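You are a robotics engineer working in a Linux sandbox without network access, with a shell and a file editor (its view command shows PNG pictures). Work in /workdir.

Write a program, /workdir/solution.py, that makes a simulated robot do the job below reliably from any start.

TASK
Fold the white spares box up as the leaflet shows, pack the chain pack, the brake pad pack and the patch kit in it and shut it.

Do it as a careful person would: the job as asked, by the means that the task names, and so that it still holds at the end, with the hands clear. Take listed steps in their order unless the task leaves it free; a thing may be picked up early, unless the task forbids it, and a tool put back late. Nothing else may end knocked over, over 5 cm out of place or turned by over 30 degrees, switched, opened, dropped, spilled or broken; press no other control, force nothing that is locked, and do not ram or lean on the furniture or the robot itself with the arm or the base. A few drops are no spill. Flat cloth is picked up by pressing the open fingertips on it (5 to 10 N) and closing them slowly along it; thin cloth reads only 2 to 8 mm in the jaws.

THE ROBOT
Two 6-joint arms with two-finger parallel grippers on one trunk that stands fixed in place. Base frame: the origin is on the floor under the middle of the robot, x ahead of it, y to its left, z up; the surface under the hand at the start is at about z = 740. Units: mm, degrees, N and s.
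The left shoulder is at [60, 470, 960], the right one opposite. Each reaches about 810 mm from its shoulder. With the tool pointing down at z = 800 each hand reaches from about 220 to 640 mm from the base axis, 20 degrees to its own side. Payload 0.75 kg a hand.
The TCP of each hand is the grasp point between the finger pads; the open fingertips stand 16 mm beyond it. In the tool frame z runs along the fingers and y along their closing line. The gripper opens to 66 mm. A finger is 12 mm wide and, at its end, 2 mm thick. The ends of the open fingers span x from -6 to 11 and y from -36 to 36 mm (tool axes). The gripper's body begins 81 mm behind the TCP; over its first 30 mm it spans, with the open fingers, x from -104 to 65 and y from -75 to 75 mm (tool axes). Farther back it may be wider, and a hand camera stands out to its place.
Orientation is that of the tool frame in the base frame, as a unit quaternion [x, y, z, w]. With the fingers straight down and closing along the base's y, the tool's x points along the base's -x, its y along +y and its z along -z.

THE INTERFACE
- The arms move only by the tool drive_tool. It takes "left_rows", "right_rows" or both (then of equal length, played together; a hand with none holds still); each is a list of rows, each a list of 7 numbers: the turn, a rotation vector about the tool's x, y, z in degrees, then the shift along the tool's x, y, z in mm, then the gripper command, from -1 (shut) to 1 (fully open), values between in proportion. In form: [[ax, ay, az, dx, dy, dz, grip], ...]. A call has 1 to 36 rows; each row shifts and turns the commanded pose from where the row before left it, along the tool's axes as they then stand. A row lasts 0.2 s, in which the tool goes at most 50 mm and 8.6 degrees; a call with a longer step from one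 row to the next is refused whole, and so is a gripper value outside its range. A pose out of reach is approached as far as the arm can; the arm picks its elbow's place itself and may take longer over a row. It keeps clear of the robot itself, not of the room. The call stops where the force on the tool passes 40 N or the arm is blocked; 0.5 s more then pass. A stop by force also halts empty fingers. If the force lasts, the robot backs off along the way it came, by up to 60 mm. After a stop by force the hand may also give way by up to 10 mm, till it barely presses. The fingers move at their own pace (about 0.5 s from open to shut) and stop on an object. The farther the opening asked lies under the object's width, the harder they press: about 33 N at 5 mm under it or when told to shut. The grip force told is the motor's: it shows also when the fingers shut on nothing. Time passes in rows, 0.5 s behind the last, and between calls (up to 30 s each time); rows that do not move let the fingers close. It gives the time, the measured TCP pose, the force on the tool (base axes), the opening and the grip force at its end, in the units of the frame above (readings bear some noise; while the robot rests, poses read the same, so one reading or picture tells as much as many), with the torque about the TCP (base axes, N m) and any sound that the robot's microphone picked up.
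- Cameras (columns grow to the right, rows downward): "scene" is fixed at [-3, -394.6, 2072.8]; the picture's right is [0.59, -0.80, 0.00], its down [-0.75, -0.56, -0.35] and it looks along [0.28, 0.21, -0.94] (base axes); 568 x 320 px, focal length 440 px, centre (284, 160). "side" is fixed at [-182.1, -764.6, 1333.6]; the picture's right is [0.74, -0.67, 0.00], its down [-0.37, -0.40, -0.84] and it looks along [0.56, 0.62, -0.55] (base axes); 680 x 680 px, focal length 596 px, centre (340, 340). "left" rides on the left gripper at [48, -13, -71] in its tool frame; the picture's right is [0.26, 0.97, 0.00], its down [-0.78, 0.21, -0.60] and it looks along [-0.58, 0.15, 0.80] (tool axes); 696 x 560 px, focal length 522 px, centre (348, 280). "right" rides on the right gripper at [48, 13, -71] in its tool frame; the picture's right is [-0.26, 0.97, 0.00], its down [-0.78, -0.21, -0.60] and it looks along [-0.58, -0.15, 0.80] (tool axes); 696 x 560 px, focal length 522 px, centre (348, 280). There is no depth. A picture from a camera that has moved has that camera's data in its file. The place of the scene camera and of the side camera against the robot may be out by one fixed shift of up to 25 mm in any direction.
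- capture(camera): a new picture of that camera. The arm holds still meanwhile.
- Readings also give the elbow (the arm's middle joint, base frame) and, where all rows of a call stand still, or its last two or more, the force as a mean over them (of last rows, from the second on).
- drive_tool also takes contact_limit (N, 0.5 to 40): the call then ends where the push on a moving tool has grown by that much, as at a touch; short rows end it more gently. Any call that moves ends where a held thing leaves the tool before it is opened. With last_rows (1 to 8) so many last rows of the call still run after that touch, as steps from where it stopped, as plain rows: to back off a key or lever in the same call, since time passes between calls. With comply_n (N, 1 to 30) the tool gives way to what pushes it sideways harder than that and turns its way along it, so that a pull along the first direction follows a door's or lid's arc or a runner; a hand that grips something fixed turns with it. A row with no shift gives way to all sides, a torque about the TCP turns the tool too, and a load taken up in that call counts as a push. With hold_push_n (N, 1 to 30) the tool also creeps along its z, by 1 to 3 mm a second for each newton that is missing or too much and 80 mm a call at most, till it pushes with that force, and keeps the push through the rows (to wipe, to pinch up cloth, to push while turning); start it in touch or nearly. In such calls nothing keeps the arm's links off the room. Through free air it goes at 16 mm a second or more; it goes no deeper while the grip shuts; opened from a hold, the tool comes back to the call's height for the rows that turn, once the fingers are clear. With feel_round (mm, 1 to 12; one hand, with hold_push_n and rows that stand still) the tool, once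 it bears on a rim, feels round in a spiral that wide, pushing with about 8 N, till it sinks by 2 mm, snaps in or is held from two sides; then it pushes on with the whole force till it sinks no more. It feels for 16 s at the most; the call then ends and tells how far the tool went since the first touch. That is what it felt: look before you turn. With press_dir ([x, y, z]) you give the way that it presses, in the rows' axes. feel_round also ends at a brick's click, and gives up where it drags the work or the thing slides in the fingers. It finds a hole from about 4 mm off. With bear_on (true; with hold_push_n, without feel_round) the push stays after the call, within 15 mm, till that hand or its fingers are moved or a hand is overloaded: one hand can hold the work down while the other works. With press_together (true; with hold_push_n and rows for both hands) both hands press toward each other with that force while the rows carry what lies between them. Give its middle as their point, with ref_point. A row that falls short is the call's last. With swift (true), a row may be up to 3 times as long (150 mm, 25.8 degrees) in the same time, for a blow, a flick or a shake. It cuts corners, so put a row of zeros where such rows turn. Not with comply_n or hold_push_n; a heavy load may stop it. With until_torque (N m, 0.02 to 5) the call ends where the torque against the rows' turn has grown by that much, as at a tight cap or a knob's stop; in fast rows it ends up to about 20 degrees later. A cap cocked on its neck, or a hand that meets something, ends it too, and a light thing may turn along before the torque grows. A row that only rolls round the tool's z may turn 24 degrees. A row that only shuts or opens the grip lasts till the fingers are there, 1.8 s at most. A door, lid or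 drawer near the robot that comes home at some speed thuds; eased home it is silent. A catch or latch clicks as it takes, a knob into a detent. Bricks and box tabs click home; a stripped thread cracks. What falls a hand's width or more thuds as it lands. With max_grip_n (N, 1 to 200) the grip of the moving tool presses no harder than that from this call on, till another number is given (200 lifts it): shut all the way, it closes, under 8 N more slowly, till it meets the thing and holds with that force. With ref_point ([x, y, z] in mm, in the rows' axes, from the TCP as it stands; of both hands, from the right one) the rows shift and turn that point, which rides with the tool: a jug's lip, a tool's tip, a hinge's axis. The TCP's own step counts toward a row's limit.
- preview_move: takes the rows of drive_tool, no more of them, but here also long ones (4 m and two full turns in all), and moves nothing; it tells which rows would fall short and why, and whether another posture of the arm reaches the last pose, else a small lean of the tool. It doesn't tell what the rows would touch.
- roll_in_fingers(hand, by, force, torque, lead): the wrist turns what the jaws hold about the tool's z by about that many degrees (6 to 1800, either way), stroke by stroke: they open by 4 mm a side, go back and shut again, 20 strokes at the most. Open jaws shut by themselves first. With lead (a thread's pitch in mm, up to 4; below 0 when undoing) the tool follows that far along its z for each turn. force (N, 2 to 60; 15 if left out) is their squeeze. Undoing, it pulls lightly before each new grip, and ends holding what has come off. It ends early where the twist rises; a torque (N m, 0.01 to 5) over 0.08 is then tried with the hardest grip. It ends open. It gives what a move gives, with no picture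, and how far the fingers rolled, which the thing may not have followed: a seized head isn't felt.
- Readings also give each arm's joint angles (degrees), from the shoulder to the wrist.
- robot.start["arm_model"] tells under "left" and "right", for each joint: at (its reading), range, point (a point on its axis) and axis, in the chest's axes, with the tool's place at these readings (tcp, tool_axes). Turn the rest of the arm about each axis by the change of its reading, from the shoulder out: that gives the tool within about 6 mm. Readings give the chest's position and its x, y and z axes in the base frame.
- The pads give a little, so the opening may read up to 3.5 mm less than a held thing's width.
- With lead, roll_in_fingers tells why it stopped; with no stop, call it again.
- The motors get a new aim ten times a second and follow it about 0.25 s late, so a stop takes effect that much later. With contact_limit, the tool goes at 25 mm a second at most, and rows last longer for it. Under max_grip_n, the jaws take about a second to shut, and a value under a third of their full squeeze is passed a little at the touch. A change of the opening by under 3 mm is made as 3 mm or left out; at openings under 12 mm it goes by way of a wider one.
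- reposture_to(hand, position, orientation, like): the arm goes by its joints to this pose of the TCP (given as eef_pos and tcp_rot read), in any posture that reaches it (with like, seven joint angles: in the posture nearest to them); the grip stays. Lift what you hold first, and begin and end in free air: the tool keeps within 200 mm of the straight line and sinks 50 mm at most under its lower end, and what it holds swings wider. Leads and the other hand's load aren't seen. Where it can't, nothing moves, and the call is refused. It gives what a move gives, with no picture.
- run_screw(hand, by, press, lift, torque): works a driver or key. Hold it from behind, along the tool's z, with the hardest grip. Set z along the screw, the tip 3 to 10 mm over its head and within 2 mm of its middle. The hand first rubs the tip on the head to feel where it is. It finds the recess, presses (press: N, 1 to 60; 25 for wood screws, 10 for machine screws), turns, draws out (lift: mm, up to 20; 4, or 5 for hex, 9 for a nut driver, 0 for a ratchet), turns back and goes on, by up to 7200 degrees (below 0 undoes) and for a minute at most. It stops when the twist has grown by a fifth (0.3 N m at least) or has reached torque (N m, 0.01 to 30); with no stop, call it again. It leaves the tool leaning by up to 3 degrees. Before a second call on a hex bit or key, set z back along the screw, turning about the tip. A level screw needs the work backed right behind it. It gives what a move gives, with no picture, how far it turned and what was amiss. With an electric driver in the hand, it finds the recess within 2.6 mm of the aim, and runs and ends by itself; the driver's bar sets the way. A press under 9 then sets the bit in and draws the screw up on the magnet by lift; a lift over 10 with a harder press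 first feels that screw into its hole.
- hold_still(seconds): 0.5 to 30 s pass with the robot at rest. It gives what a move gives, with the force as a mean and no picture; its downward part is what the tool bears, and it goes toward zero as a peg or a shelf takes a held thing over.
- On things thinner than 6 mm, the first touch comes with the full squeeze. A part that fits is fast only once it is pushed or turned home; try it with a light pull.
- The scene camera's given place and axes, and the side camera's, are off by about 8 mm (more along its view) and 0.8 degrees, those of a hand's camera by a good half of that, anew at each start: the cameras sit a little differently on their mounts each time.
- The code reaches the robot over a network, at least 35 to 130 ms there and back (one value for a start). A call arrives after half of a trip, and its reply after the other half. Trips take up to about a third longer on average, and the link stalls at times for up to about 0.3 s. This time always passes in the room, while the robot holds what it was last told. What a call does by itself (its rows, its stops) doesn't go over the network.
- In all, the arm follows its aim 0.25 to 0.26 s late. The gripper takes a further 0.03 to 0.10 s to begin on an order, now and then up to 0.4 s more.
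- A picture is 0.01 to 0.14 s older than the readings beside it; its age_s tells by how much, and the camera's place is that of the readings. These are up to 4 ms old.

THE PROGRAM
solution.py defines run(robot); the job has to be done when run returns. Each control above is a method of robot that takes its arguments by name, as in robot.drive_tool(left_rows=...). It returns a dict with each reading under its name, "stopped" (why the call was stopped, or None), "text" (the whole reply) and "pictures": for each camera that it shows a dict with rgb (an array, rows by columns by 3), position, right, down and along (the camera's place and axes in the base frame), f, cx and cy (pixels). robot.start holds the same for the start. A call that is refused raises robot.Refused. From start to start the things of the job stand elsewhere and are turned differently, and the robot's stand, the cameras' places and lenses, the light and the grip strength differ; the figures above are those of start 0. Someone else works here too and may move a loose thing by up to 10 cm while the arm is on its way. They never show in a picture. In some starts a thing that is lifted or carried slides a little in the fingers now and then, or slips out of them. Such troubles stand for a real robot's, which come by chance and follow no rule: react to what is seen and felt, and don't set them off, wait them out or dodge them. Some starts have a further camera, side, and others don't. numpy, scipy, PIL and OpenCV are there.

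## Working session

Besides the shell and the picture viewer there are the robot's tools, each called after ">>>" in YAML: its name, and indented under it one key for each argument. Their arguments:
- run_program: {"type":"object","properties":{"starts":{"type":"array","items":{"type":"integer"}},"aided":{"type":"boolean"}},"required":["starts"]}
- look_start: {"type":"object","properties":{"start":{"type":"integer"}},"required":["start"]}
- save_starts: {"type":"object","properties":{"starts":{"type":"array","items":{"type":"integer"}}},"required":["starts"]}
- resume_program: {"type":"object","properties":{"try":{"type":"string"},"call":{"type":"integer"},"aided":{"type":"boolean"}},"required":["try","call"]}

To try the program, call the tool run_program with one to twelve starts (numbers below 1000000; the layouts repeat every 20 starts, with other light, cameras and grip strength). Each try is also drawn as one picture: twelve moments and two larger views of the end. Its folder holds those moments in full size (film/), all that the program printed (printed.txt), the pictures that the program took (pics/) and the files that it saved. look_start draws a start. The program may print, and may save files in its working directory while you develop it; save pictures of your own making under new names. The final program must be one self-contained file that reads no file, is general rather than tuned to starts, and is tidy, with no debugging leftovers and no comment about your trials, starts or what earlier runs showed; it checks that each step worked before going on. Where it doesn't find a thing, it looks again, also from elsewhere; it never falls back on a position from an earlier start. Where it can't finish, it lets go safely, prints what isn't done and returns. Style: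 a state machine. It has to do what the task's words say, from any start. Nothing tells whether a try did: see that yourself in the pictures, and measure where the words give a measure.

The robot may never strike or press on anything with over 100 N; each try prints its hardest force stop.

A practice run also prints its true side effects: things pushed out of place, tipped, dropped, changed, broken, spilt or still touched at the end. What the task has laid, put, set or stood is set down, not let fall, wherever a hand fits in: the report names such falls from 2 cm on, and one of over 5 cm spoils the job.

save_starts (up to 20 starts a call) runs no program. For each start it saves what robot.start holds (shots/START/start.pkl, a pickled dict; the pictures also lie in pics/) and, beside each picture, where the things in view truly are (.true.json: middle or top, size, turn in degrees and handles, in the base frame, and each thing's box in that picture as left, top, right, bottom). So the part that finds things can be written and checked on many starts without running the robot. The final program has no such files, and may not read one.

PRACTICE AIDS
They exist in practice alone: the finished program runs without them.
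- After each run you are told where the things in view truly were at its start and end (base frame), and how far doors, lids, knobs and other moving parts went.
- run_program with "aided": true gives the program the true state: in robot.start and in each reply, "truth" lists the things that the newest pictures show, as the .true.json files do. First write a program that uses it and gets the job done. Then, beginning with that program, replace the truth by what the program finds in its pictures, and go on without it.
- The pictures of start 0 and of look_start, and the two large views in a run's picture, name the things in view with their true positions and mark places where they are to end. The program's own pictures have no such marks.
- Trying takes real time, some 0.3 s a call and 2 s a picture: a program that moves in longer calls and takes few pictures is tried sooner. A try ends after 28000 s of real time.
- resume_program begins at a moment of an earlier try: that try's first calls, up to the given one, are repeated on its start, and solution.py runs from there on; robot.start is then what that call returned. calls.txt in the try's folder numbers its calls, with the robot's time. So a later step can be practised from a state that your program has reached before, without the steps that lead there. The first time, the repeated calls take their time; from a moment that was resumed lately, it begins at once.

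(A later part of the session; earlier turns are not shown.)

```bash
cd /workdir/dev; cat a_geom.py c_motion.py e_hinge.py
```

```text
"""Folds a roll-end mailer box from its flat blank, packs three spares in it and shuts it."""
import copy
import re
from collections import Counter

import cv2
import numpy as np
from scipy.ndimage import map_coordinates
from scipy.spatial.transform import Rotation


# ---------------------------------------------------------------- geometry

def vec(*values):
    return np.array(values, float)


EX, EY, EZ = np.eye(3)
BENCH = 740.0


def unit(v):
    v = np.asarray(v, float)
    return v / np.maximum(np.linalg.norm(v, axis=-1, keepdims=True), 1e-9)


def cos(degrees):
    return np.cos(np.radians(degrees))


def sin(degrees):
    return np.sin(np.radians(degrees))


def wrap(degrees):
    return (degrees + 180) % 360 - 180


def rot(axis, degrees):
    x, y, z = axis
    k = np.array([[0, -z, y], [z, 0, -x], [-y, x, 0]])
    return np.eye(3) + sin(degrees) * k + (1 - cos(degrees)) * k @ k


def from_rotvec(v):
    return rot(unit(v), np.linalg.norm(v))


def to_rotvec(R):
    return Rotation.from_matrix(R).as_rotvec(degrees=True)


def frame(z, y):
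    """The tool's axes for fingers that point along z and close along y."""
    z = unit(z)
    y = unit(np.asarray(y, float) - z * np.dot(y, z))
    return np.column_stack([np.cross(y, z), y, z])


DOWN = frame(-EZ, EY)


# ---------------------------------------------------------------- the arms

HANDS = ("left", "right")
MIRROR = {"left": -1, "right": 1}
SHOULDER = {"left": vec(60, 470, 960), "right": vec(60, -470, 960)}
UPPER_ARM, FOREARM, HAND = vec(59.55, 0, 300), 300.0, 199.75
FLANGE_TO_TOOL = np.array([[0, 0, 1], [0, 1, 0], [-1, 0, 0]], float)
JOINT_MIN, JOINT_MAX = vec(-175, -104, 2, -175, -105, -175), vec(175, 70, 178, 175, 126, 175)
TIP = vec(2.5, 0, 16.6)
FULL_GAP = 66.0


def chain(hand, q):
    """The tool's pose, and a point and the axis of each joint."""
    s = MIRROR[hand]
    waist = rot(EZ, s * q[0])
    upper = waist @ rot(EY, q[1])
    fore = upper @ rot(EY, q[2] - 90)
    rolled = fore @ rot(EX, s * q[3])
    bent = rolled @ rot(EY, q[4])
    elbow = SHOULDER[hand] + upper @ UPPER_ARM
    wrist = elbow + fore[:, 0] * FOREARM
    points = np.array([SHOULDER[hand], SHOULDER[hand], elbow, wrist, wrist, wrist])
    axes = np.array([s * EZ, waist[:, 1], waist[:, 1], s * fore[:, 0], rolled[:, 1], s * bent[:, 0]])
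    return wrist + bent[:, 0] * HAND, bent @ rot(EX, s * q[5]) @ FLANGE_TO_TOOL, points, axes


def joints_for(hand, p, R, near=None):
    """The joint angles for a tool pose, with the wrist turned like `near` if given; None out of reach."""
    s = MIRROR[hand]
    flange = R @ FLANGE_TO_TOOL.T
    d = p - flange[:, 0] * HAND - SHOULDER[hand]
    out, reach, upper = np.hypot(d[0], d[1]), np.linalg.norm(d), np.linalg.norm(UPPER_ARM)
    c = (upper ** 2 + reach ** 2 - FOREARM ** 2) / (2 * upper * reach)
    if abs(c) > 1:
        return None
    rise = np.arctan2(d[2], out) + np.arccos(c)
    waist = np.degrees(np.arctan2(d[1], d[0]))
    shoulder = np.degrees(np.arctan2(UPPER_ARM[2], UPPER_ARM[0]) - rise)
    pitch = -np.degrees(np.arctan2(d[2] - upper * np.sin(rise), out - upper * np.cos(rise)))
    M = (rot(EZ, waist) @ rot(EY, pitch)).T @ flange
    roll, bend, spin = np.degrees([np.arctan2(M[1, 0], -M[2, 0]), np.arccos(np.clip(M[0, 0], -1, 1)),
                                   np.arctan2(M[0, 1], M[0, 2])])
    arm = (s * waist, shoulder, pitch + 90 - shoulder)
    postures = (vec(*arm, s * roll, bend, s * spin), vec(*arm, wrap(s * roll + 180), -bend, wrap(s * spin + 180)))
    q = postures[0] if near is None else min(postures, key=lambda c: abs(wrap(c[3] - near[3])))
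    return q if (q >= JOINT_MIN).all() and (q <= JOINT_MAX).all() else None


def jacobian(hand, q):
    """The TCP's shift (mm) and the tool's turn (degrees) for a degree of each joint."""
    p, _, points, axes = chain(hand, q)
    return np.vstack([np.radians(np.cross(axes, p - points)).T, axes.T])


def cuboid(xs, ys, zs):
    return np.array([(x, y, z) for x in xs for y in ys for z in zs], float)


def gripper_parts(hand, gap):
    """Convex parts of a gripper as corner points in its tool frame."""
    tip = cuboid((-2.3, 7.4), (0, 1.6), (16.6,))
    waist = cuboid((-20, 18), (4.7, 22.5), (-32,))
    heel = cuboid((-25, 28), (6, 28), (-42, -73))
    parts = [(np.vstack(ends) + (0, gap / 2, 0)) * (1, side, 1)
             for side in (-1, 1) for ends in ((tip, waist), (waist, heel))]
    return parts + [cuboid((-26, 22), (-76, 76), (-80, -101)),
                    cuboid((22, 65), MIRROR[hand] * vec(1, 25), (-66, -92)),
                    cuboid((-105, -30), (-25, 25), (-88, -132)),
                    cuboid((-32, 28), (-28, 28), (-101, -225))]


def arm_parts(hand, q):
    """Convex parts of an arm behind its gripper, in the base frame."""
    _, _, points, _ = chain(hand, q)
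    ball = np.vstack([np.eye(3), -np.eye(3), cuboid(*[(-0.6, 0.6)] * 3)])
    foot = SHOULDER[hand] - 120 * EZ
    links = ((foot, points[1], 95), (points[1], points[2], 75), (points[2], points[3], 52))
    return [np.vstack([a + radius * ball, b + radius * ball]) for a, b, radius in links]


# ---------------------------------------------------------------- the box
# Box frame: origin under the middle of the base, u across, v toward the rolled front wall, w up.

CARD = 3.0
HALF_U, HALF_V, WALL, RIM = 96.5, 81.5, 53.3, 6.6
EAR_V, FLAP_V = 78.2, -288.0


def symmetric(half):
    return half + [(-u, v) for u, v in reversed(half)]


def make_panels():
    """name: (parent, a point on its crease, the crease's axis, outline in the flat blank)."""
    panels = {
        "base": (None, (0, 0), EX, symmetric([(96.5, -81.5), (96.5, 81.5)])),
        "front": ("base", (0, 81.5), EX, symmetric([(97.8, 81.5), (97.8, 134.8)])),
        "rim": ("front", (0, 134.8), EX, symmetric([(94.3, 134.8), (94.3, 141.4)])),
        "inner": ("rim", (0, 141.4), EX, symmetric([(94.2, 141.4), (91.4, 193.5), (71, 193.5), (68, 196.4),
                                                    (38, 196.4), (35, 193.5)])),
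        "back": ("base", (0, -81.5), -EX, symmetric([(96.5, -134.5), (96.5, -81.5)])),
        "lid": ("back", (0, -134.5), -EX, symmetric([(92.5, -288), (92.5, -134.5)])),
        "flap": ("lid", (0, -288), -EX, symmetric([(76, -334), (88.2, -288)]))}
    wing = [(92.5, -282.3), (137.7, -264.8), (137.7, -191), (125.5, -168), (114.4, -153), (101.4, -143), (92.5, -140)]
    side = [(96.5, -78.2), (150, -78.2), (150, 78.2), (96.5, 78.2)]
    ear = [(99, 78.2), (148.3, 78.2), (148.3, 118.8), (138.2, 139), (99, 139)]
    for name, s in (("far", 1), ("near", -1)):
        def mirrored(outline, t=1):
            return [(s * u, t * v) for u, v in outline][::s * t]
        panels[name + " side"] = ("base", (s * 96.5, 0), -s * EY, mirrored(side))
        panels[name + " front ear"] = (name + " side", (s * 124, 78.2), EX, mirrored(ear))
        panels[name + " back ear"] = (name + " side", (s * 124, -78.2), -EX, mirrored(ear, -1))
        panels[name + " wing"] = ("lid", (s * 92.5, -211), -s * EY, mirrored(wing))
    return {name: (parent, vec(*point, CARD / 2), axis, np.array(outline, float))
            for name, (parent, point, axis, outline) in panels.items()}


PANELS = make_panels()
CREASES = [name for name in PANELS if name != "base"]
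SLOTS = [np.array([(s * 53.3 + du, v) for du, v in ((-18.2, 73.3), (-18.2, 77.6), (18.2, 77.6), (18.2, 73.3))])
         for s in (-1, 1)]


class Box:
    """The box's pose and the angle of each crease."""
    POSE = ["x", "y", "z", "roll", "pitch", "yaw"]

    def __init__(self, **values):
        self.values = {**dict.fromkeys(self.POSE + CREASES, 0.0), "z": BENCH, **values}
        v = self.values
        self.origin = vec(v["x"], v["y"], v["z"])
        self.R = from_rotvec((v["roll"], v["pitch"], 0)) @ rot(EZ, v["yaw"])
        self.u, self.v = self.R[:, 0], self.R[:, 1]
        self.placed = {"base": (self.R, self.origin)}
        for name in CREASES:
            parent, point, axis, _ = PANELS[name]
            R, t = self.placed[parent]
            turn = rot(axis, v[name])
            self.placed[name] = (R @ turn, R @ (point - turn @ point) + t)

    def __getitem__(self, name):
        return self.values[name]

    def but(self, changes):
        return Box(**{**self.values, **changes})

    def at(self, u, v, w=0.0, panel="base"):
        """Where a point of the flat blank is now."""
        R, t = self.placed[panel]
        return R @ vec(u, v, w) + t

    def crease(self, name):
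        parent, point, axis, _ = PANELS[name]
        R, t = self.placed[parent]
        return R @ point + t, R @ axis


def creases_of(name):
    """The two creases of the front wall's rim lie so close together that they are worked as one."""
    return ("rim", "inner") if name == "inner" else (name,)


def bend(box, name):
    return sum(box[crease] for crease in creases_of(name))


def middle_of(box, panel):
    outline = PANELS[panel][3]
    return box.at(*(outline.min(0) + outline.max(0)) / 2, CARD, panel)


# ---------------------------------------------------------------- moving the arms

STIFFNESS = vec(1.6, 4.6, 3.9, 0.8, 1.1, 0.75)              # N m for a degree of each joint
LAG_BAND = vec(0.3, 0.63, 0.47, 0.18, 0.16, 0.3)            # degrees by which friction holds a joint back
STAND_X, STAND_TOP = 176.0, 848.0                           # the robot's own stand, with a margin
BOARD_Y, PACK_TOP = -15.0, 769.0                            # the packs lie to the left of this
NO_PUSH = np.zeros(3)
GRIPPER_BODY = {hand: np.vstack(gripper_parts(hand, 0)[4:]) for hand in HANDS}


class Setback(Exception):
    """A step went wrong in a way that a new look and a new try may mend."""


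class Pose:
    """A gripper pose, given by the place of one fingertip (finger -1 or 1) or of the point between them (0).

    `push` is the force that this point is to exert, `grip` the opening asked for where it isn't `gap`,
    and `pace` the millimetres of a row on the way here.
    """

    def __init__(self, tip, R, gap, finger=0, push=NO_PUSH, grip=None, pace=25.0):
        lever = R @ (TIP + EY * finger * gap / 2)
        self.tcp, self.R, self.gap, self.pace = tip - lever, R, gap, pace
        self.wrench = np.r_[push, np.cross(lever, push)]
        self.grip = gap if grip is None else grip
        self.sudden = grip is not None

    def tip(self, finger=0):
        return self.tcp + self.R @ (TIP + EY * finger * self.gap / 2)

    def shifted(self, shift, pace=25.0):
        return Pose(self.tip() + shift, self.R, self.gap, grip=self.grip if self.sudden else None, pace=pace)

    def rows_from(self, start):
        turn = np.linalg.norm(to_rotvec(start.R.T @ self.R))
        return max(1, int(np.ceil(max(np.linalg.norm(self.tcp - start.tcp) / self.pace, turn / min(self.pace / 2, 6.5),
                                      np.linalg.norm((self.wrench - start.wrench)[:3]) / 6) - 1e-6)))

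    def steps_from(self, start, count):
        turn = to_rotvec(start.R.T @ self.R)
        for t in np.arange(1, count + 1) / count:
            yield (start.tcp + (self.tcp - start.tcp) * t, start.R @ from_rotvec(turn * t),
                   start.wrench + (self.wrench - start.wrench) * t,
                   self.grip if self.sudden or start.sudden else start.grip + (self.grip - start.grip) * t)


def sag(hand, q):
    """The degrees by which each joint has to be asked for more, for the arm's own weight."""
    p, R, points, axes = chain(hand, q)
    weights = ((points[2], 4.9, 2), (points[3], 3.7, 3), (p - 115 * R[:, 2], 4.9, 6))
    return sum(w * (np.cross(at - points, EZ) * axes).sum(1) * (np.arange(6) < joints)
               for at, w, joints in weights) / 1000 / STIFFNESS


class Arm:
    """One arm: what it reads, where it truly is and what it has been told."""

    def __init__(self, hand, readings):
        self.hand = hand
        self.offset = np.zeros(6)
        self.read(readings)
        self.restart(self.read_pose)

    def read(self, readings):
        hand = self.hand
        self.read_pose = vec(*readings[hand + "_eef_pos"]), Rotation.from_quat(readings[hand + "_tcp_rot"]).as_matrix()
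        self.read_q = np.delete(vec(*readings[hand + "_joint angles"]), 2)
        self.gap, self.squeeze = readings[hand + "_finger_gap"], readings[hand + "_grip_force"]
        self.force = vec(*readings[hand + "_wrist_force"])

    def restart(self, told):
        self.told = told
        self.aim, self.lag, self.bias = self.pose(), np.zeros(6), np.zeros(6)

    @property
    def q(self):
        return self.read_q + self.offset

    def pose(self):
        p, R = chain(self.hand, self.q)[:2]
        return Pose(p + R @ TIP, R, self.gap)

    def recalibrate(self, offset):
        """Takes new joint offsets; the pose last aimed at moves with them, since the arm doesn't."""
        (p0, R0), (p1, R1) = (chain(self.hand, self.read_q + o)[:2] for o in (self.offset, offset))
        self.aim.tcp, self.aim.R = self.aim.tcp + p1 - p0, R1 @ R0.T @ self.aim.R
        self.offset = offset.copy()

    def follow(self, poses, q=None):
        """The joint angles along these poses, or None where the arm can't go through them."""
        path = []
        for start, end in zip(poses[:1] + poses, poses):
            count = 1 + int(np.linalg.norm(to_rotvec(start.R.T @ end.R)) / 6)
            for tcp, R, _, _ in end.steps_from(start, count):
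                q = joints_for(self.hand, tcp, R, q)
                if q is None or (path and abs(q - path[-1]).max() > 45):
                    return None
                parts = GRIPPER_BODY[self.hand] @ R.T + tcp
                floor = np.where(parts[:, 0] < STAND_X, STAND_TOP, np.where(parts[:, 1] > BOARD_Y, PACK_TOP + 6, BENCH + 4))
                if (parts[:, 2] < floor).any():
                    return None
                path.append(q)

    def strain(self, poses):
        """How awkward these poses are: the wrist's travel, its nearness to its limits and the arm's stretch."""
        path = self.follow(poses)
        if path is None:
            return np.inf
        return (abs(np.diff(path[:, 3:], axis=0)).sum() / 3 + 8 * max(0, 15 - abs(path[:, 4]).min())
                + 3 * max(0, abs(path[:, [3, 5]]).max() - 150) + 3 * max(0, 45 - path[:, 2].min()))

    def rows(self, steps):
        """Rows of drive_tool for these steps, allowing for the joints' offsets, friction and give."""
        q, lag, (p, R), rows = self.q, self.lag, self.told, []
        moved = np.zeros(6)
        for tcp, axes, wrench, grip in steps:
            goal = joints_for(self.hand, tcp, axes, q)
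            if goal is None:
                raise Setback("a pose is out of reach")
            change = goal - q
            moved = np.where(change * moved > 0, moved, 0) + change
            lag = np.clip(lag + 4 * change, -LAG_BAND, LAG_BAND)
            give = jacobian(self.hand, goal).T @ (wrench * np.repeat((np.degrees(1), 1), 3)) / 1000 / STIFFNESS
            q = goal
            told_q = goal - self.offset + sag(self.hand, goal) + self.bias + lag + give
            to_p, to_R = chain(self.hand, told_q)[:2]
            turn, shift = to_rotvec(R.T @ to_R), R.T @ (to_p - p)
            turn, shift = (a * min(1, most / max(np.linalg.norm(a), 1e-9)) for a, most in ((turn, 8.5), (shift, 49)))
            rows.append([float(a) for a in (*turn, *shift, np.clip(2 * grip / FULL_GAP - 1, -1, 1))])
            p, R = p + R @ shift, R @ from_rotvec(turn)
        return rows, ((p, R), told_q, lag, moved)

    def settle(self, plan, touching):
        """Notes what was told, and learns from where the arm came to rest in free air."""
        self.told, told_q, self.lag, moved = plan
        if not touching:
            lag = told_q - self.read_q - sag(self.hand, self.q) - self.bias
            surprise = np.where(abs(moved) > 1.0, 0.4 * (lag - self.lag), lag - lag.clip(-LAG_BAND, LAG_BAND))
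            bias = np.clip(self.bias + surprise, -1.5, 1.5)
            self.lag, self.bias = np.clip(lag + self.bias - bias, -LAG_BAND, LAG_BAND), bias


class Body:
    """Both arms, and the calls that move them."""

    def __init__(self, robot):
        self.robot = robot
        self.arms = {hand: Arm(hand, robot.start) for hand in HANDS}
        self.clicks = 0

    def note(self, reply):
        for arm in self.arms.values():
            arm.read(reply)
        self.clicks += sum(line.count("click") for line in reply["text"].split("\n") if "heard" in line)

    def dwell(self, seconds):
        self.note(self.robot.hold_still(seconds=seconds))

    def anchor(self, hand):
        """Tells an arm in free air to go where it is, so that its command is known."""
        arm = self.arms[hand]
        p, R = chain(hand, arm.read_q + sag(hand, arm.q))[:2]
        self.note(self.robot.reposture_to(hand=hand, position=p.tolist(), like=np.insert(arm.read_q, 2, 0).tolist(),
                                          orientation=Rotation.from_matrix(R).as_quat().tolist()))
        arm.restart((p, R))

    def play(self, steps, aims, touching, options):
        """Runs the steps in calls of drive_tool. Card that springs out of the fingers ends a call but not the move."""
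        while any(steps.values()):
            plans = {hand: self.arms[hand].rows(steps[hand][:36]) for hand in steps}
            reply = self.robot.drive_tool(**{hand + "_rows": rows for hand, (rows, _) in plans.items()}, **options)
            self.note(reply)
            done = 36
            if reply["stopped"] or "out of reach" in reply["text"]:
                for hand in steps:
                    self.arms[hand].restart(self.arms[hand].read_pose)
                slip = re.search(r"row (\d+).*left the tool", reply["stopped"] or "")
                if not slip or not touching:
                    log(*(l[:200] for l in reply["text"].split("\n") if "reach" in l)) #dev
                    raise Setback(reply["stopped"] or "a pose is out of reach")
                done = int(slip[1])
                log('(slip)') #dev
            else:
                for hand, (_, plan) in plans.items():
                    self.arms[hand].settle(plan, touching)
            steps = {hand: rest[done:] for hand, rest in steps.items()}
        for hand, aim in aims.items():
            self.arms[hand].aim = copy.copy(aim)

    def together(self, paths, touching=False, **options):
        """Moves the hands straight from pose to pose, in step."""
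        steps, aims = {hand: [] for hand in paths}, {hand: self.arms[hand].aim for hand in paths}
        for poses in zip(*paths.values()):
            count = max(pose.rows_from(aims[hand]) for hand, pose in zip(paths, poses))
            for hand, pose in zip(paths, poses):
                steps[hand] += pose.steps_from(aims[hand], count)
                aims[hand] = pose
        self.play(steps, aims, touching, options)

    def move(self, hand, *poses, **options):
        self.together({hand: poses}, **options)

    def work(self, hand, *poses, **options):
        """Moves in touch with something."""
        self.together({hand: poses}, touching=True, **options)

    def travel(self, hand, pose, height):
        """Goes to a pose by way of a height, turning the joints evenly in between."""
        arm = self.arms[hand]
        start, end = (p.shifted(EZ * max(0, height - p.tip()[2]), 35) for p in (arm.aim, pose))
        q0, q1 = arm.follow([start], arm.q), arm.follow([end])
        if q0 is None or q1 is None:
            raise Setback("a pose is out of reach")
        way = [arm.aim, start]
        for t in np.linspace(0, 1, 2 + int(abs(q1 - q0).max() / 5))[1:]:
            p, R = chain(hand, (q0 + (q1 - q0) * t)[0])[:2]
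            tip = p + R @ TIP
            way.append(Pose(np.r_[tip[:2], max(tip[2], height)], R, pose.gap, grip=pose.grip, pace=40))
        self.move(hand, *way[1:], pose)


# ---------------------------------------------------------------- working a crease

LENGTH = {"far side": 53.5, "near side": 53.5, "far wing": 45.2, "near wing": 45.2, "flap": 46.0, "inner": 55.4,
          "front": 61.0}
GRASP_AT = {"far side": (0, 30, -30), "near side": (0, 30, -30), "far wing": (17,), "near wing": (-17,),
            "flap": (0, 30, -30), "inner": (0,), "front": (0,)}
SET_SHARE = 0.6                 # of the angle at which a crease is held for some seconds, this much stays
LEVEL = -2.8                    # the lean at which one open fingertip stands on card and the other on the bench


def sprung_back(name, peak):
    return max(0.0, 0.577 * (peak - 14.8 * len(creases_of(name))))


class Hinge:
    """The plane across a crease: `out` along the unfolded panel, `up` from its parent, `along` the crease."""

    def __init__(self, box, name, along=0.0, flip=1, slant=0.0):
        first = creases_of(name)[0]
        point, self.axis = box.crease(first)
        self.up = box.placed[PANELS[first][0]][0][:, 2]
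        self.out = np.cross(self.up, self.axis)
        self.origin = point + self.axis * along + self.out * (RIM / 2 if name == "inner" else 0)
        self.outer, self.inner, self.slant = flip, -flip, slant

    def at(self, out, up):
        return self.origin + self.out * out + self.up * up

    def polar(self, radius, angle):
        return self.at(radius * cos(angle), radius * sin(angle))

    def axes(self, lean):
        """Fingers that close across the crease, the hand leaning toward the parent by this angle."""
        across = self.out * cos(lean) + self.up * sin(lean)
        return rot(across, self.slant) @ frame(self.out * sin(lean) - self.up * cos(lean), self.outer * across)

    def thumb(self, inset, lean, gap, height=0.0, press=0.0, pull=0.0, **options):
        """The inner fingertip on the parent panel, this far from the crease."""
        return Pose(self.at(-inset, CARD / 2 + height), self.axes(lean), gap, self.inner,
                    -self.up * press - self.out * pull, **options)


def gap_on_edge(length, inset, angle, lean):
    """The opening at which the outer finger keeps the hold that it took on the edge of a panel at this angle."""
    depth = length * sin(angle)
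    across = depth + inset * sin(lean)
    return inset * cos(lean) + np.sqrt(max(0.0, length ** 2 - across ** 2)) - 0.1 * depth


def fold_over_path(length, angle, goal):
    """The thumb's inset, and the leans and openings that take the outer fingertip round the crease toward the goal."""
    inset = min(length + 5, FULL_GAP - 5.5 - length * (cos(angle) - 0.1 * sin(angle)))
    first, last = FULL_GAP - inset, np.clip(0.55 * inset, 17, 26)
    path, peak = [], angle
    for turn in np.linspace(0, goal, 17)[1:]:
        radius = first + (last - first) * min(1, turn / 90)
        tip = vec(inset + radius * cos(turn) + CARD / 2 * sin(turn), radius * sin(turn) - CARD / 2 * (1 + cos(turn)))
        lean, gap = np.degrees(np.arctan2(tip[1], tip[0])), min(FULL_GAP, np.linalg.norm(tip))
        edge = vec(inset + length * cos(turn), length * sin(turn))
        if lean > 48 or gap < 14 or edge @ (cos(lean) - 0.1 * sin(lean), sin(lean) + 0.1 * cos(lean)) < 2:
            break
        path.append((lean, gap))
        peak = turn
    return inset, path, peak


def swung(box, angle):
    """The box with its lid swung up by this angle: the back wall takes most of it until it stands upright."""
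    lid = max(angle - 90, angle / 5.5)
    return box.but({"back": angle - lid, "lid": lid})


def pinch(box, panel, spot, toward, flip, gap=0.0, sink=0.0, **options):
    """A finger on each face of a panel, their tips at a spot of the flat blank and pointing `toward` in its plane."""
    R = box.placed[panel][0]
    return Pose(box.at(*spot, CARD / 2, panel) - sink * EZ, frame(R @ vec(*toward, 0), flip * R[:, 2]), gap, **options)


def backed_off(pose, distance, pace=25.0):
    return pose.shifted(-distance * pose.R[:, 2], pace)


def leaning(hand, tip, tilt, spin=0.0):
    """Fingers that point down and, by this tilt, away from the hand's shoulder."""
    away = unit((tip - SHOULDER[hand]) * (1, 1, 0))
    return frame(away * sin(tilt) - EZ * cos(tilt), np.cross(EZ, away)) @ rot(EZ, spin)
```

```bash
cd /workdir/dev; cat h_job.py dbg.py z.py build.sh pr.sh
```

```text
# ---------------------------------------------------------------- the job

SIDES = ("far side", "near side")
EARS = {"far front ear": (78, 150, -30), "near front ear": (78, 150, 65),        # least angle, angle to turn it to,
        "far back ear": (88, 158, 65), "near back ear": (88, 158, 65)}           # and where the left hand is out of the way
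WINGS = {"far wing": -18, "near wing": 6}                                        # the box's yaw for folding each
STEPS = {"survey": "find the blank", "sides": "fold the side walls up", "ears": "turn the ears in",
         "rim": "crease the front wall", "front": "roll the front wall and lock its tabs",
         "wings": "fold the lid's wings", "flap": "fold the lid's flap", "lid": "raise the back wall and the lid",
         "packs": "pack the three spares", "shut": "shut the box"}
MOST_TURNS = 30


class Job:
    """The state machine. A state checks the box; it either names the next state, or acts once and is run again."""

    def __init__(self, robot):
        self.robot, self.body = robot, Body(robot)
        self.sight = Sight(self.body)
        self.lookout = Lookout(self.body, self.sight)
        self.folds, self.packing = Folds(self.lookout), Packing(self.lookout)
        self.state, self.turns, self.tries = "survey", Counter(), Counter()
        self.unsure, self.moves, self.held_at, self.in_box = False, 0, None, []

    def run(self):
        while self.state != "done" and self.turns[self.state] < MOST_TURNS:
            self.turns[self.state] += 1
            try:
                if self.unsure:
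                    self.lookout.inspect()
                self.unsure = self.state not in ("survey", "packs")
                following = getattr(self, self.state)()
                if following:
                    self.state, self.unsure = following, False
                    checkpoint(self, following) #dev
            except (Setback, self.robot.Refused) as trouble:
                print(f"Trying again to {STEPS[self.state]}: {trouble}")
                self.recover()
        self.clear_away()
        if self.state == "done":
            print("The box is folded, packed and shut.")
        else:
            print("Not done:", "; ".join(list(STEPS.values())[list(STEPS).index(self.state):]) + ".")

    def recover(self):
        """Lets go, draws the hands back from the work and doubts what was believed."""
        self.lookout.pressing.clear()
        self.unsure = self.state != "survey"
        self.sight.stirred(10, 3)
        for hand, arm in self.body.arms.items():
            try:
                here = arm.pose()
                if here.tip()[2] < self.sight.headroom() - 10:
                    loose = Pose(here.tip(), here.R, here.gap, grip=min(FULL_GAP, here.gap + 15))
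                    self.body.work(hand, loose, backed_off(loose, 50), backed_off(loose, 50).shifted(50 * EZ), max_grip_n=200)
                self.body.anchor(hand)
            except (Setback, self.robot.Refused):
                continue

    def clear_away(self):
        if self.lookout.pressing:
            self.recover()
        for hand in HANDS:
            try:
                self.lookout.stand_by(hand)
            except (Setback, self.robot.Refused):
                self.recover()

    def moved_to(self, x, y, yaw, slack):
        """Moves the box toward a place if it lies too far from it, and tells whether it had to."""
        box = self.sight.box
        goal = box.but({"x": x, "y": y, "yaw": yaw})
        misses = {panel: np.linalg.norm((middle_of(goal, panel) - middle_of(box, panel))[:2]) for panel in ("lid", "front")}
        patience = 1 + max(0, self.moves - 1) / 3
        if np.linalg.norm(goal.origin - box.origin) < slack * patience and abs(wrap(yaw - box["yaw"])) < 5 * patience:
            self.moves = 0
            return False
        self.moves += 1
        if max(box[side] for side in SIDES) > 55:
            self.folds.carry(x, y, yaw)
        else:
            leading = "lid" if y < box["y"] else "front"
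            panel = leading if misses[leading] > 30 else max(misses, key=misses.get)
            self.folds.shove(panel, middle_of(goal, panel))
        return True

    def survey(self):
        self.lookout.survey()
        return "sides"

    def sides(self):
        box = self.sight.box
        side = next((side for side in SIDES if box[side] < 85 and self.tries[side] < 2), None)
        if side is None:
            return "ears"
        if self.moved_to(390, -222, 0, 20):
            return None
        if box[side] < 36:
            self.folds.thumb_stroke(side)
        elif box[side] < 55:
            self.folds.fold_over(side, 120)
        else:
            self.folds.pinch_and_lean(side, 15)
            self.tries[side] += 1
        return None

    def ears(self):
        ear = next((ear for ear in EARS if self.sight.box[ear] < EARS[ear][0] and self.tries[ear] < 4), None)
        if "left" in self.lookout.pressing and (ear is None or EARS[ear][2] != self.held_at):
            self.folds.lift_off("left")
        if ear is None:
            return "rim"
        _, goal, self.held_at = EARS[ear]
        if "left" not in self.lookout.pressing:
            self.lookout.stand_by("left")
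            if self.moved_to(370, -246, 0, 15):
                return None
            self.lookout.stand_by("right")
            self.folds.hold_down((self.held_at, 175), "inner")
        self.folds.fold_ear(ear, goal + 4 * self.tries[ear])
        self.tries[ear] += 1
        return None

    def rim(self):
        """Bends the front wall's three creases while it lies flat, so that it rolls over by itself when it is raised."""
        box, folds = self.sight.box, self.folds
        if box["rim"] > 62 and box["front"] > 25:
            return "front"
        self.lookout.stand_by("left")
        if self.moved_to(370, -246, 0, 25):
            return None
        if bend(box, "inner") < 9:
            folds.thumb_stroke("inner")
        elif box["rim"] > 62:
            folds.thumb_stroke("front")
        else:
            first = box["rim"] < 22
            folds.pin(*(((0, 115), "front", 0, (25, 18), 20) if first else ((0, -10), "base", 36, (26, 18))))
            folds.lever_inner_wall(*((100, -42) if first else (133 + min(26, box["inner"]), 0)))
            folds.lift_off("right")
        return None

    def front(self):
        box = self.sight.box
        if box["front"] > 84 and bend(box, "inner") > 168:
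            return "wings"
        if not self.moved_to(345, -134, -3, 12):
            self.folds.roll_front()
        return None

    def crease_lid_panel(self, name, goal):
        if self.sight.box[name] < 36:
            self.folds.thumb_stroke(name)
        else:
            self.folds.fold_over(name, goal + 3 * self.tries[name])
            self.tries[name] += 1

    def wings(self):
        wing = next((wing for wing in WINGS if self.sight.box[wing] < 88.5 - self.tries[wing] // 2), None)
        if wing is None:
            return "flap"
        if not self.moved_to(400, -140, WINGS[wing], 25):
            self.crease_lid_panel(wing, 160)
        return None

    def flap(self):
        if self.sight.box["flap"] > 58:
            return "lid"
        if not self.moved_to(380, -140, 0, 30):
            self.crease_lid_panel("flap", 123)
        return None

    def lid(self):
        box, holding = self.sight.box, "left" in self.lookout.pressing
        if box["back"] + box["lid"] > 33:
            return self.folds.lift_off("left") if holding else "packs"
        if not holding:
            if self.moved_to(345, -125, -3, 12):
                return None
            self.lookout.stand_by("right")
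            self.folds.hold_down((0, 20), "base")
        if box["back"] + box["lid"] < 15:
            self.folds.lift_lid()
        else:
            self.folds.raise_lid()
        return None

    def packs(self):
        name = next((name for name in BERTHS if name not in self.in_box), None)
        if name is None:
            self.in_box = [name for name in BERTHS if self.packing.packed(name)]
            return "shut" if len(self.in_box) == len(BERTHS) else None
        self.lookout.stand_by("right")
        self.packing.put(name, self.packing.pick(name))
        if self.packing.packed(name):
            self.in_box.append(name)
        return None

    def shut(self):
        box = self.sight.box
        if box["back"] > 80 and box["lid"] > 82:
            return "done"
        self.lookout.stand_by("left")
        self.folds.shut_lid()
        return None


def run(robot):
    Job(robot).run()


# ---- development helpers
import base64, json, pickle, time, zlib
from PIL import Image
np.set_printoptions(suppress=True, precision=1, linewidth=200)
TRUE_NAMES = {'front wall': 'front', 'wall top': 'rim', 'inner wall': 'inner', 'back wall': 'back', 'lid': 'lid', 'lid flap': 'flap',
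              'left side': 'far side', 'right side': 'near side', 'left front ear': 'far front ear', 'left back ear': 'far back ear',
              'right front ear': 'near front ear', 'right back ear': 'near back ear', 'left lid wing': 'far wing', 'right lid wing': 'near wing'}
SHORT = {n: ''.join(w[0] for w in n.split()).upper() if ' ' in n else n for n in CREASES}
def true_values(things):
    v = {}; piv = {}
    for t in things or []:
        n = t['name'].replace('white spares box', '').strip()
        if n == '' and 'centre' in t:
            v.update(x=t['centre'][0], y=t['centre'][1], yaw=wrap(t['yaw'] + 180), tilt=t['tilt'])
        elif n in TRUE_NAMES: v[TRUE_NAMES[n]] = t['now']; piv[TRUE_NAMES[n]] = np.array(t['pivot'])
    if 'x' in v and not v['tilt']:
        b = Box(**{k: x for k, x in v.items() if k != 'tilt'})
        P = [(b.crease(n)[0][:2], p[:2], b.crease(n)[1][:2]) for n, p in piv.items() if n in ('front', 'back', 'far side', 'near side') or
             (abs(v.get('back', 9)) + abs(v.get('lid', 9)) < 1 and n in ('lid', 'flap', 'far wing', 'near wing'))]
        A = [[1, 0, 0], [0, 1, 0], [0, 0, 1]]; y = [0, 0, 0]
        for m, p, a in P:
            d = m - b.origin[:2]
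            for nrm in [vec(-a[1], a[0])] + ([a] if abs((p - m) @ a) < 3 else []):
                A.append([*nrm, np.radians(nrm @ (-d[1], d[0]))]); y.append((p - m) @ nrm)
        s = np.linalg.lstsq(np.array(A), np.array(y), rcond=None)[0]
        v['x'] += s[0]; v['y'] += s[1]; v['yaw'] += s[2]
    return v
def brief(v):
    return ' '.join(f"{SHORT.get(k,k)}={x:.0f}" for k, x in v.items() if k in ('x', 'y', 'yaw') or (k not in ('z','roll','pitch') and abs(x) > 1.5))
def overlay(fit):
    fit.apply(np.r_[fit.values - fit.prior, np.zeros(6 * len(fit.views))]); ims = []; n = 0
    for view, e in zip(fit.views, fit.edges):
        im = np.ascontiguousarray((view.rgb * np.where(view.hidden > 0, .7, 1)[..., None]).astype(np.uint8))
        for i, q in enumerate(view.project(place(fit.box, e.panel, e.flat))):
            c = ((255, 0, 0) if e.polarity[i] else (255, 0, 255)) if not fit.hit[n + i] else (0, 200, 0) if e.polarity[i] else (0, 120, 255)
            cv2.circle(im, (int(q[0]), int(q[1])), 2 if view.rgb.shape[0] > 400 else 0, c, -1)
        n += len(e.panel); ims.append(im)
    return ims


class Spy:
    """Wraps the robot: keeps the newest truth and counts calls."""
    def __init__(s, robot):
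        s.r = robot; s.start = robot.start; s.Refused = robot.Refused; s.T = {}; s.last = robot.start; s.things = {}; s.n = 0; s.pic = None
        s.see(robot.start)
    def see(s, reply):
        s.fresh = true_values(reply.get('truth')); s.T.update(s.fresh)
        for t in reply.get('truth') or []: s.things[t['name']] = t
        return reply
    def capture(s, camera): s.n += 1; r = s.see(s.r.capture(camera=camera)); s.pic = r['pictures'][camera]; return r
    def drive_tool(s, **k): s.n += 1; s.last = s.see(s.r.drive_tool(**k)); return s.last
    def hold_still(s, **k): s.n += 1; s.last = s.see(s.r.hold_still(**k)); return s.last
    def reposture_to(s, **k): s.n += 1; s.last = s.see(s.r.reposture_to(**k)); return s.last
    def __getattr__(s, n): return getattr(s.r, n)

def state_of(job):
    S = job.sight
    return dict(n=job.body.robot.n, T=dict(job.body.robot.T), sight={k: copy.deepcopy(v) for k, v in S.__dict__.items() if k not in ('body', 'look', 'fit')},
                job={k: copy.deepcopy(v) for k, v in job.__dict__.items() if isinstance(v, (dict, list, set, int, float, str, tuple, np.ndarray)) and k not in ('arms',)},
                arms={h: {k: (dict(v.__dict__) if k == 'aim' else copy.deepcopy(v)) for k, v in a.__dict__.items()} for h, a in job.body.arms.items()})
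def load_state(job, st):
    job.body.robot.n = st['n']; job.body.robot.T = {**st['T'], **job.body.robot.T}; job.sight.__dict__.update(st['sight']); job.__dict__.update(st['job'])
    for h, a in job.body.arms.items():
        for k, v in st['arms'][h].items():
            if k == 'aim': a.aim.__dict__.update(v)
            else: setattr(a, k, v)
def checkpoint(job, name):
    pickle.dump(state_of(job), open(f'ck_{name}.pkl', 'wb')); flush(f'== {name} @{job.body.robot.n} t={job.body.robot.last["time_s"]:.0f}')
def restore(job):
    if 'CKPT' in globals(): load_state(job, pickle.loads(zlib.decompress(base64.b64decode(CKPT)))); return True
def errors_of(job, k=1):
    S, T = job.sight, job.body.robot.T
    err = {n: S.box[n] - x for n, x in T.items() if n not in ('tilt', 'inner')}
    if 'inner' in T: err['inner'] = bend(S.box, 'inner') - T['inner'] - T['rim']
    return {n: e for n, e in err.items() if abs(e) > max(k * (11 if n in 'xy' else 2.2 if n == 'yaw' else 10 if n == 'rim' else 5), 3 * S.doubt(n))}
def take_truth(job, names=None):
    S = job.sight
    for k, x in job.body.robot.T.items():
        if k != 'tilt' and (names is None or k in names or (k in ('rim', 'inner') and {'rim', 'inner'} & set(names))): S.expect(k, x, 3 if k in 'xy' else 1 if k == 'yaw' else 1.5)
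def shorten(e): return ' '.join(f'{SHORT.get(k,k)}{x:+.0f}' for k, x in e.items())
def watch(job, fix=True):
    """Logs each look and each act; with the truth at hand it reports errors and (fix) mends gross ones."""
    S, r, look, inspect = job.sight, job.body.robot, job.sight.look, job.lookout.inspect
    def spy_look(*cameras, **k):
        st = state_of(job); shots = {c: r.capture(camera=c) for c in cameras}; r.capture = lambda camera: shots[camera]
        try: ok = look(*cameras, **k)
        finally: del r.capture
        pics = {c: {n: (cv2.imencode('.png', v)[1] if n == 'rgb' else v) for n, v in shot['pictures'][c].items()} for c, shot in shots.items()}
        pickle.dump(dict(state=st, pics=pics, kw=k, T=dict(r.T), ok=ok), open(f'look_{r.n:03d}.pkl', 'wb'))
        err = errors_of(job) if r.n > 12 else {}
        if ok is False or (ok and err and err.keys() != WRONG.keys()): log(f"<{r.n}{''.join(c[0] for c in cameras)}", shorten(err) if ok else 'NOFIT', '>')
        if ok: WRONG.clear(); WRONG.update(err)
        return ok
    def spy_inspect():
        n = r.n
        try: inspect()
        finally:
            err = errors_of(job, 1.8)
            if err and fix: log('FIX', shorten(err)); take_truth(job, err)
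            T = r.T or job.sight.box.values; new = {k: x for k, x in T.items() if abs(x - SEEN.get(k, 0)) > (4 if k in 'xy' else 2) and k not in ('z', 'roll', 'pitch')}; SEEN.update(new)
            flush(n, ACT[0], '>', ' '.join(f'{SHORT.get(k,k)}={x:.0f}' for k, x in new.items()), '|' * ((r.n - n) // 3 - 0)); ACT[0] = ''
    S.look = spy_look; job.lookout.inspect = spy_inspect
    def named(obj, name):
        f = getattr(obj, name)
        def g(*a, **k): ACT[0] += name[:5] + ' ' + (SHORT.get(a[0], a[0][:5]) + ' ' if a and isinstance(a[0], str) else ''); return f(*a, **k)
        setattr(obj, name, g)
    for name in 'thumb_stroke fold_over pinch_and_lean shove carry fold_ear lever_inner_wall roll_front lift_lid raise_lid shut_lid'.split(): named(job.folds, name)
WRONG, SEEN, ACT = {}, {}, ['']
LOG = []
def log(*a): LOG.append(' '.join(str(x) for x in a))
def flush(*a): print(*a, *LOG); LOG.clear()
def where(self, H, name):
    arm = self.arms['right']; d = arm.pose().tip(H.inner) - H.origin
    T = self.body.robot.T; extra = f"{T['front']:.0f},{T['rim']:.0f},{T['inner']:.0f}" if name in ('inner', 'front') else f"{T.get(name, -1):.0f}"
    log(f"{extra}/g{arm.gap:.0f}/N{arm.squeeze:.0f}/A{d@H.out:.0f}/F{arm.force[2]:.0f}")
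STOP, FIX, SETBACKS, TURNS = 'done', True, 6, MOST_TURNS
def run(robot):
    job = Job(Spy(robot)); watch(job, FIX); restore(job)
    globals()['MOST_TURNS'] = TURNS
    if 'CKPT' in globals(): job.turns.clear(); SEEN.update(job.body.robot.T)
    if STOP != 'done': setattr(job, STOP, lambda: 'done')
    recover = job.recover; left = [SETBACKS]
    def limited():
        left[0] -= 1
        if left[0] <= 0: raise StopIteration
        recover()
    job.recover = limited; roll = job.folds.roll_front; rolls = []
    def few_rolls():
        rolls.append(1)
        if len(rolls) > 1: raise StopIteration
        roll()
    job.folds.roll_front = few_rolls
    try: job.run()
    except StopIteration: pass
    finally: flush(brief(job.body.robot.T))
SETBACKS=1; STOP='wings'
#!/bin/bash
# build.sh extra.py [checkpoint.pkl]
cd /workdir/dev; cat [a-h]_*.py dbg.py $1 > ../solution.py
if [ -n "$2" ]; then python3 - $2 <<'P' >> ../solution.py
import sys,base64,zlib,pickle
d=pickle.load(open('/workdir/runs/'+sys.argv[1],'rb')); d=pickle.dumps(d.get('state',d)); print('CKPT =',base64.b64encode(zlib.compress(d))); print('resume at call',pickle.loads(d)['n'],file=sys.stderr)
P
fi
python3 -m py_compile ../solution.py
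#!/bin/bash
# pr.sh run : the printed text without readings
grep -v "^left_\|^right_" /workdir/runs/$1*/printed.txt | sed 's/time_s: [0-9.]*//; s/ (the readings are.*//; s/Trying again to/!!/; s/the force on the tool passed its limit at//' | cut -c1-${2:-150}
```

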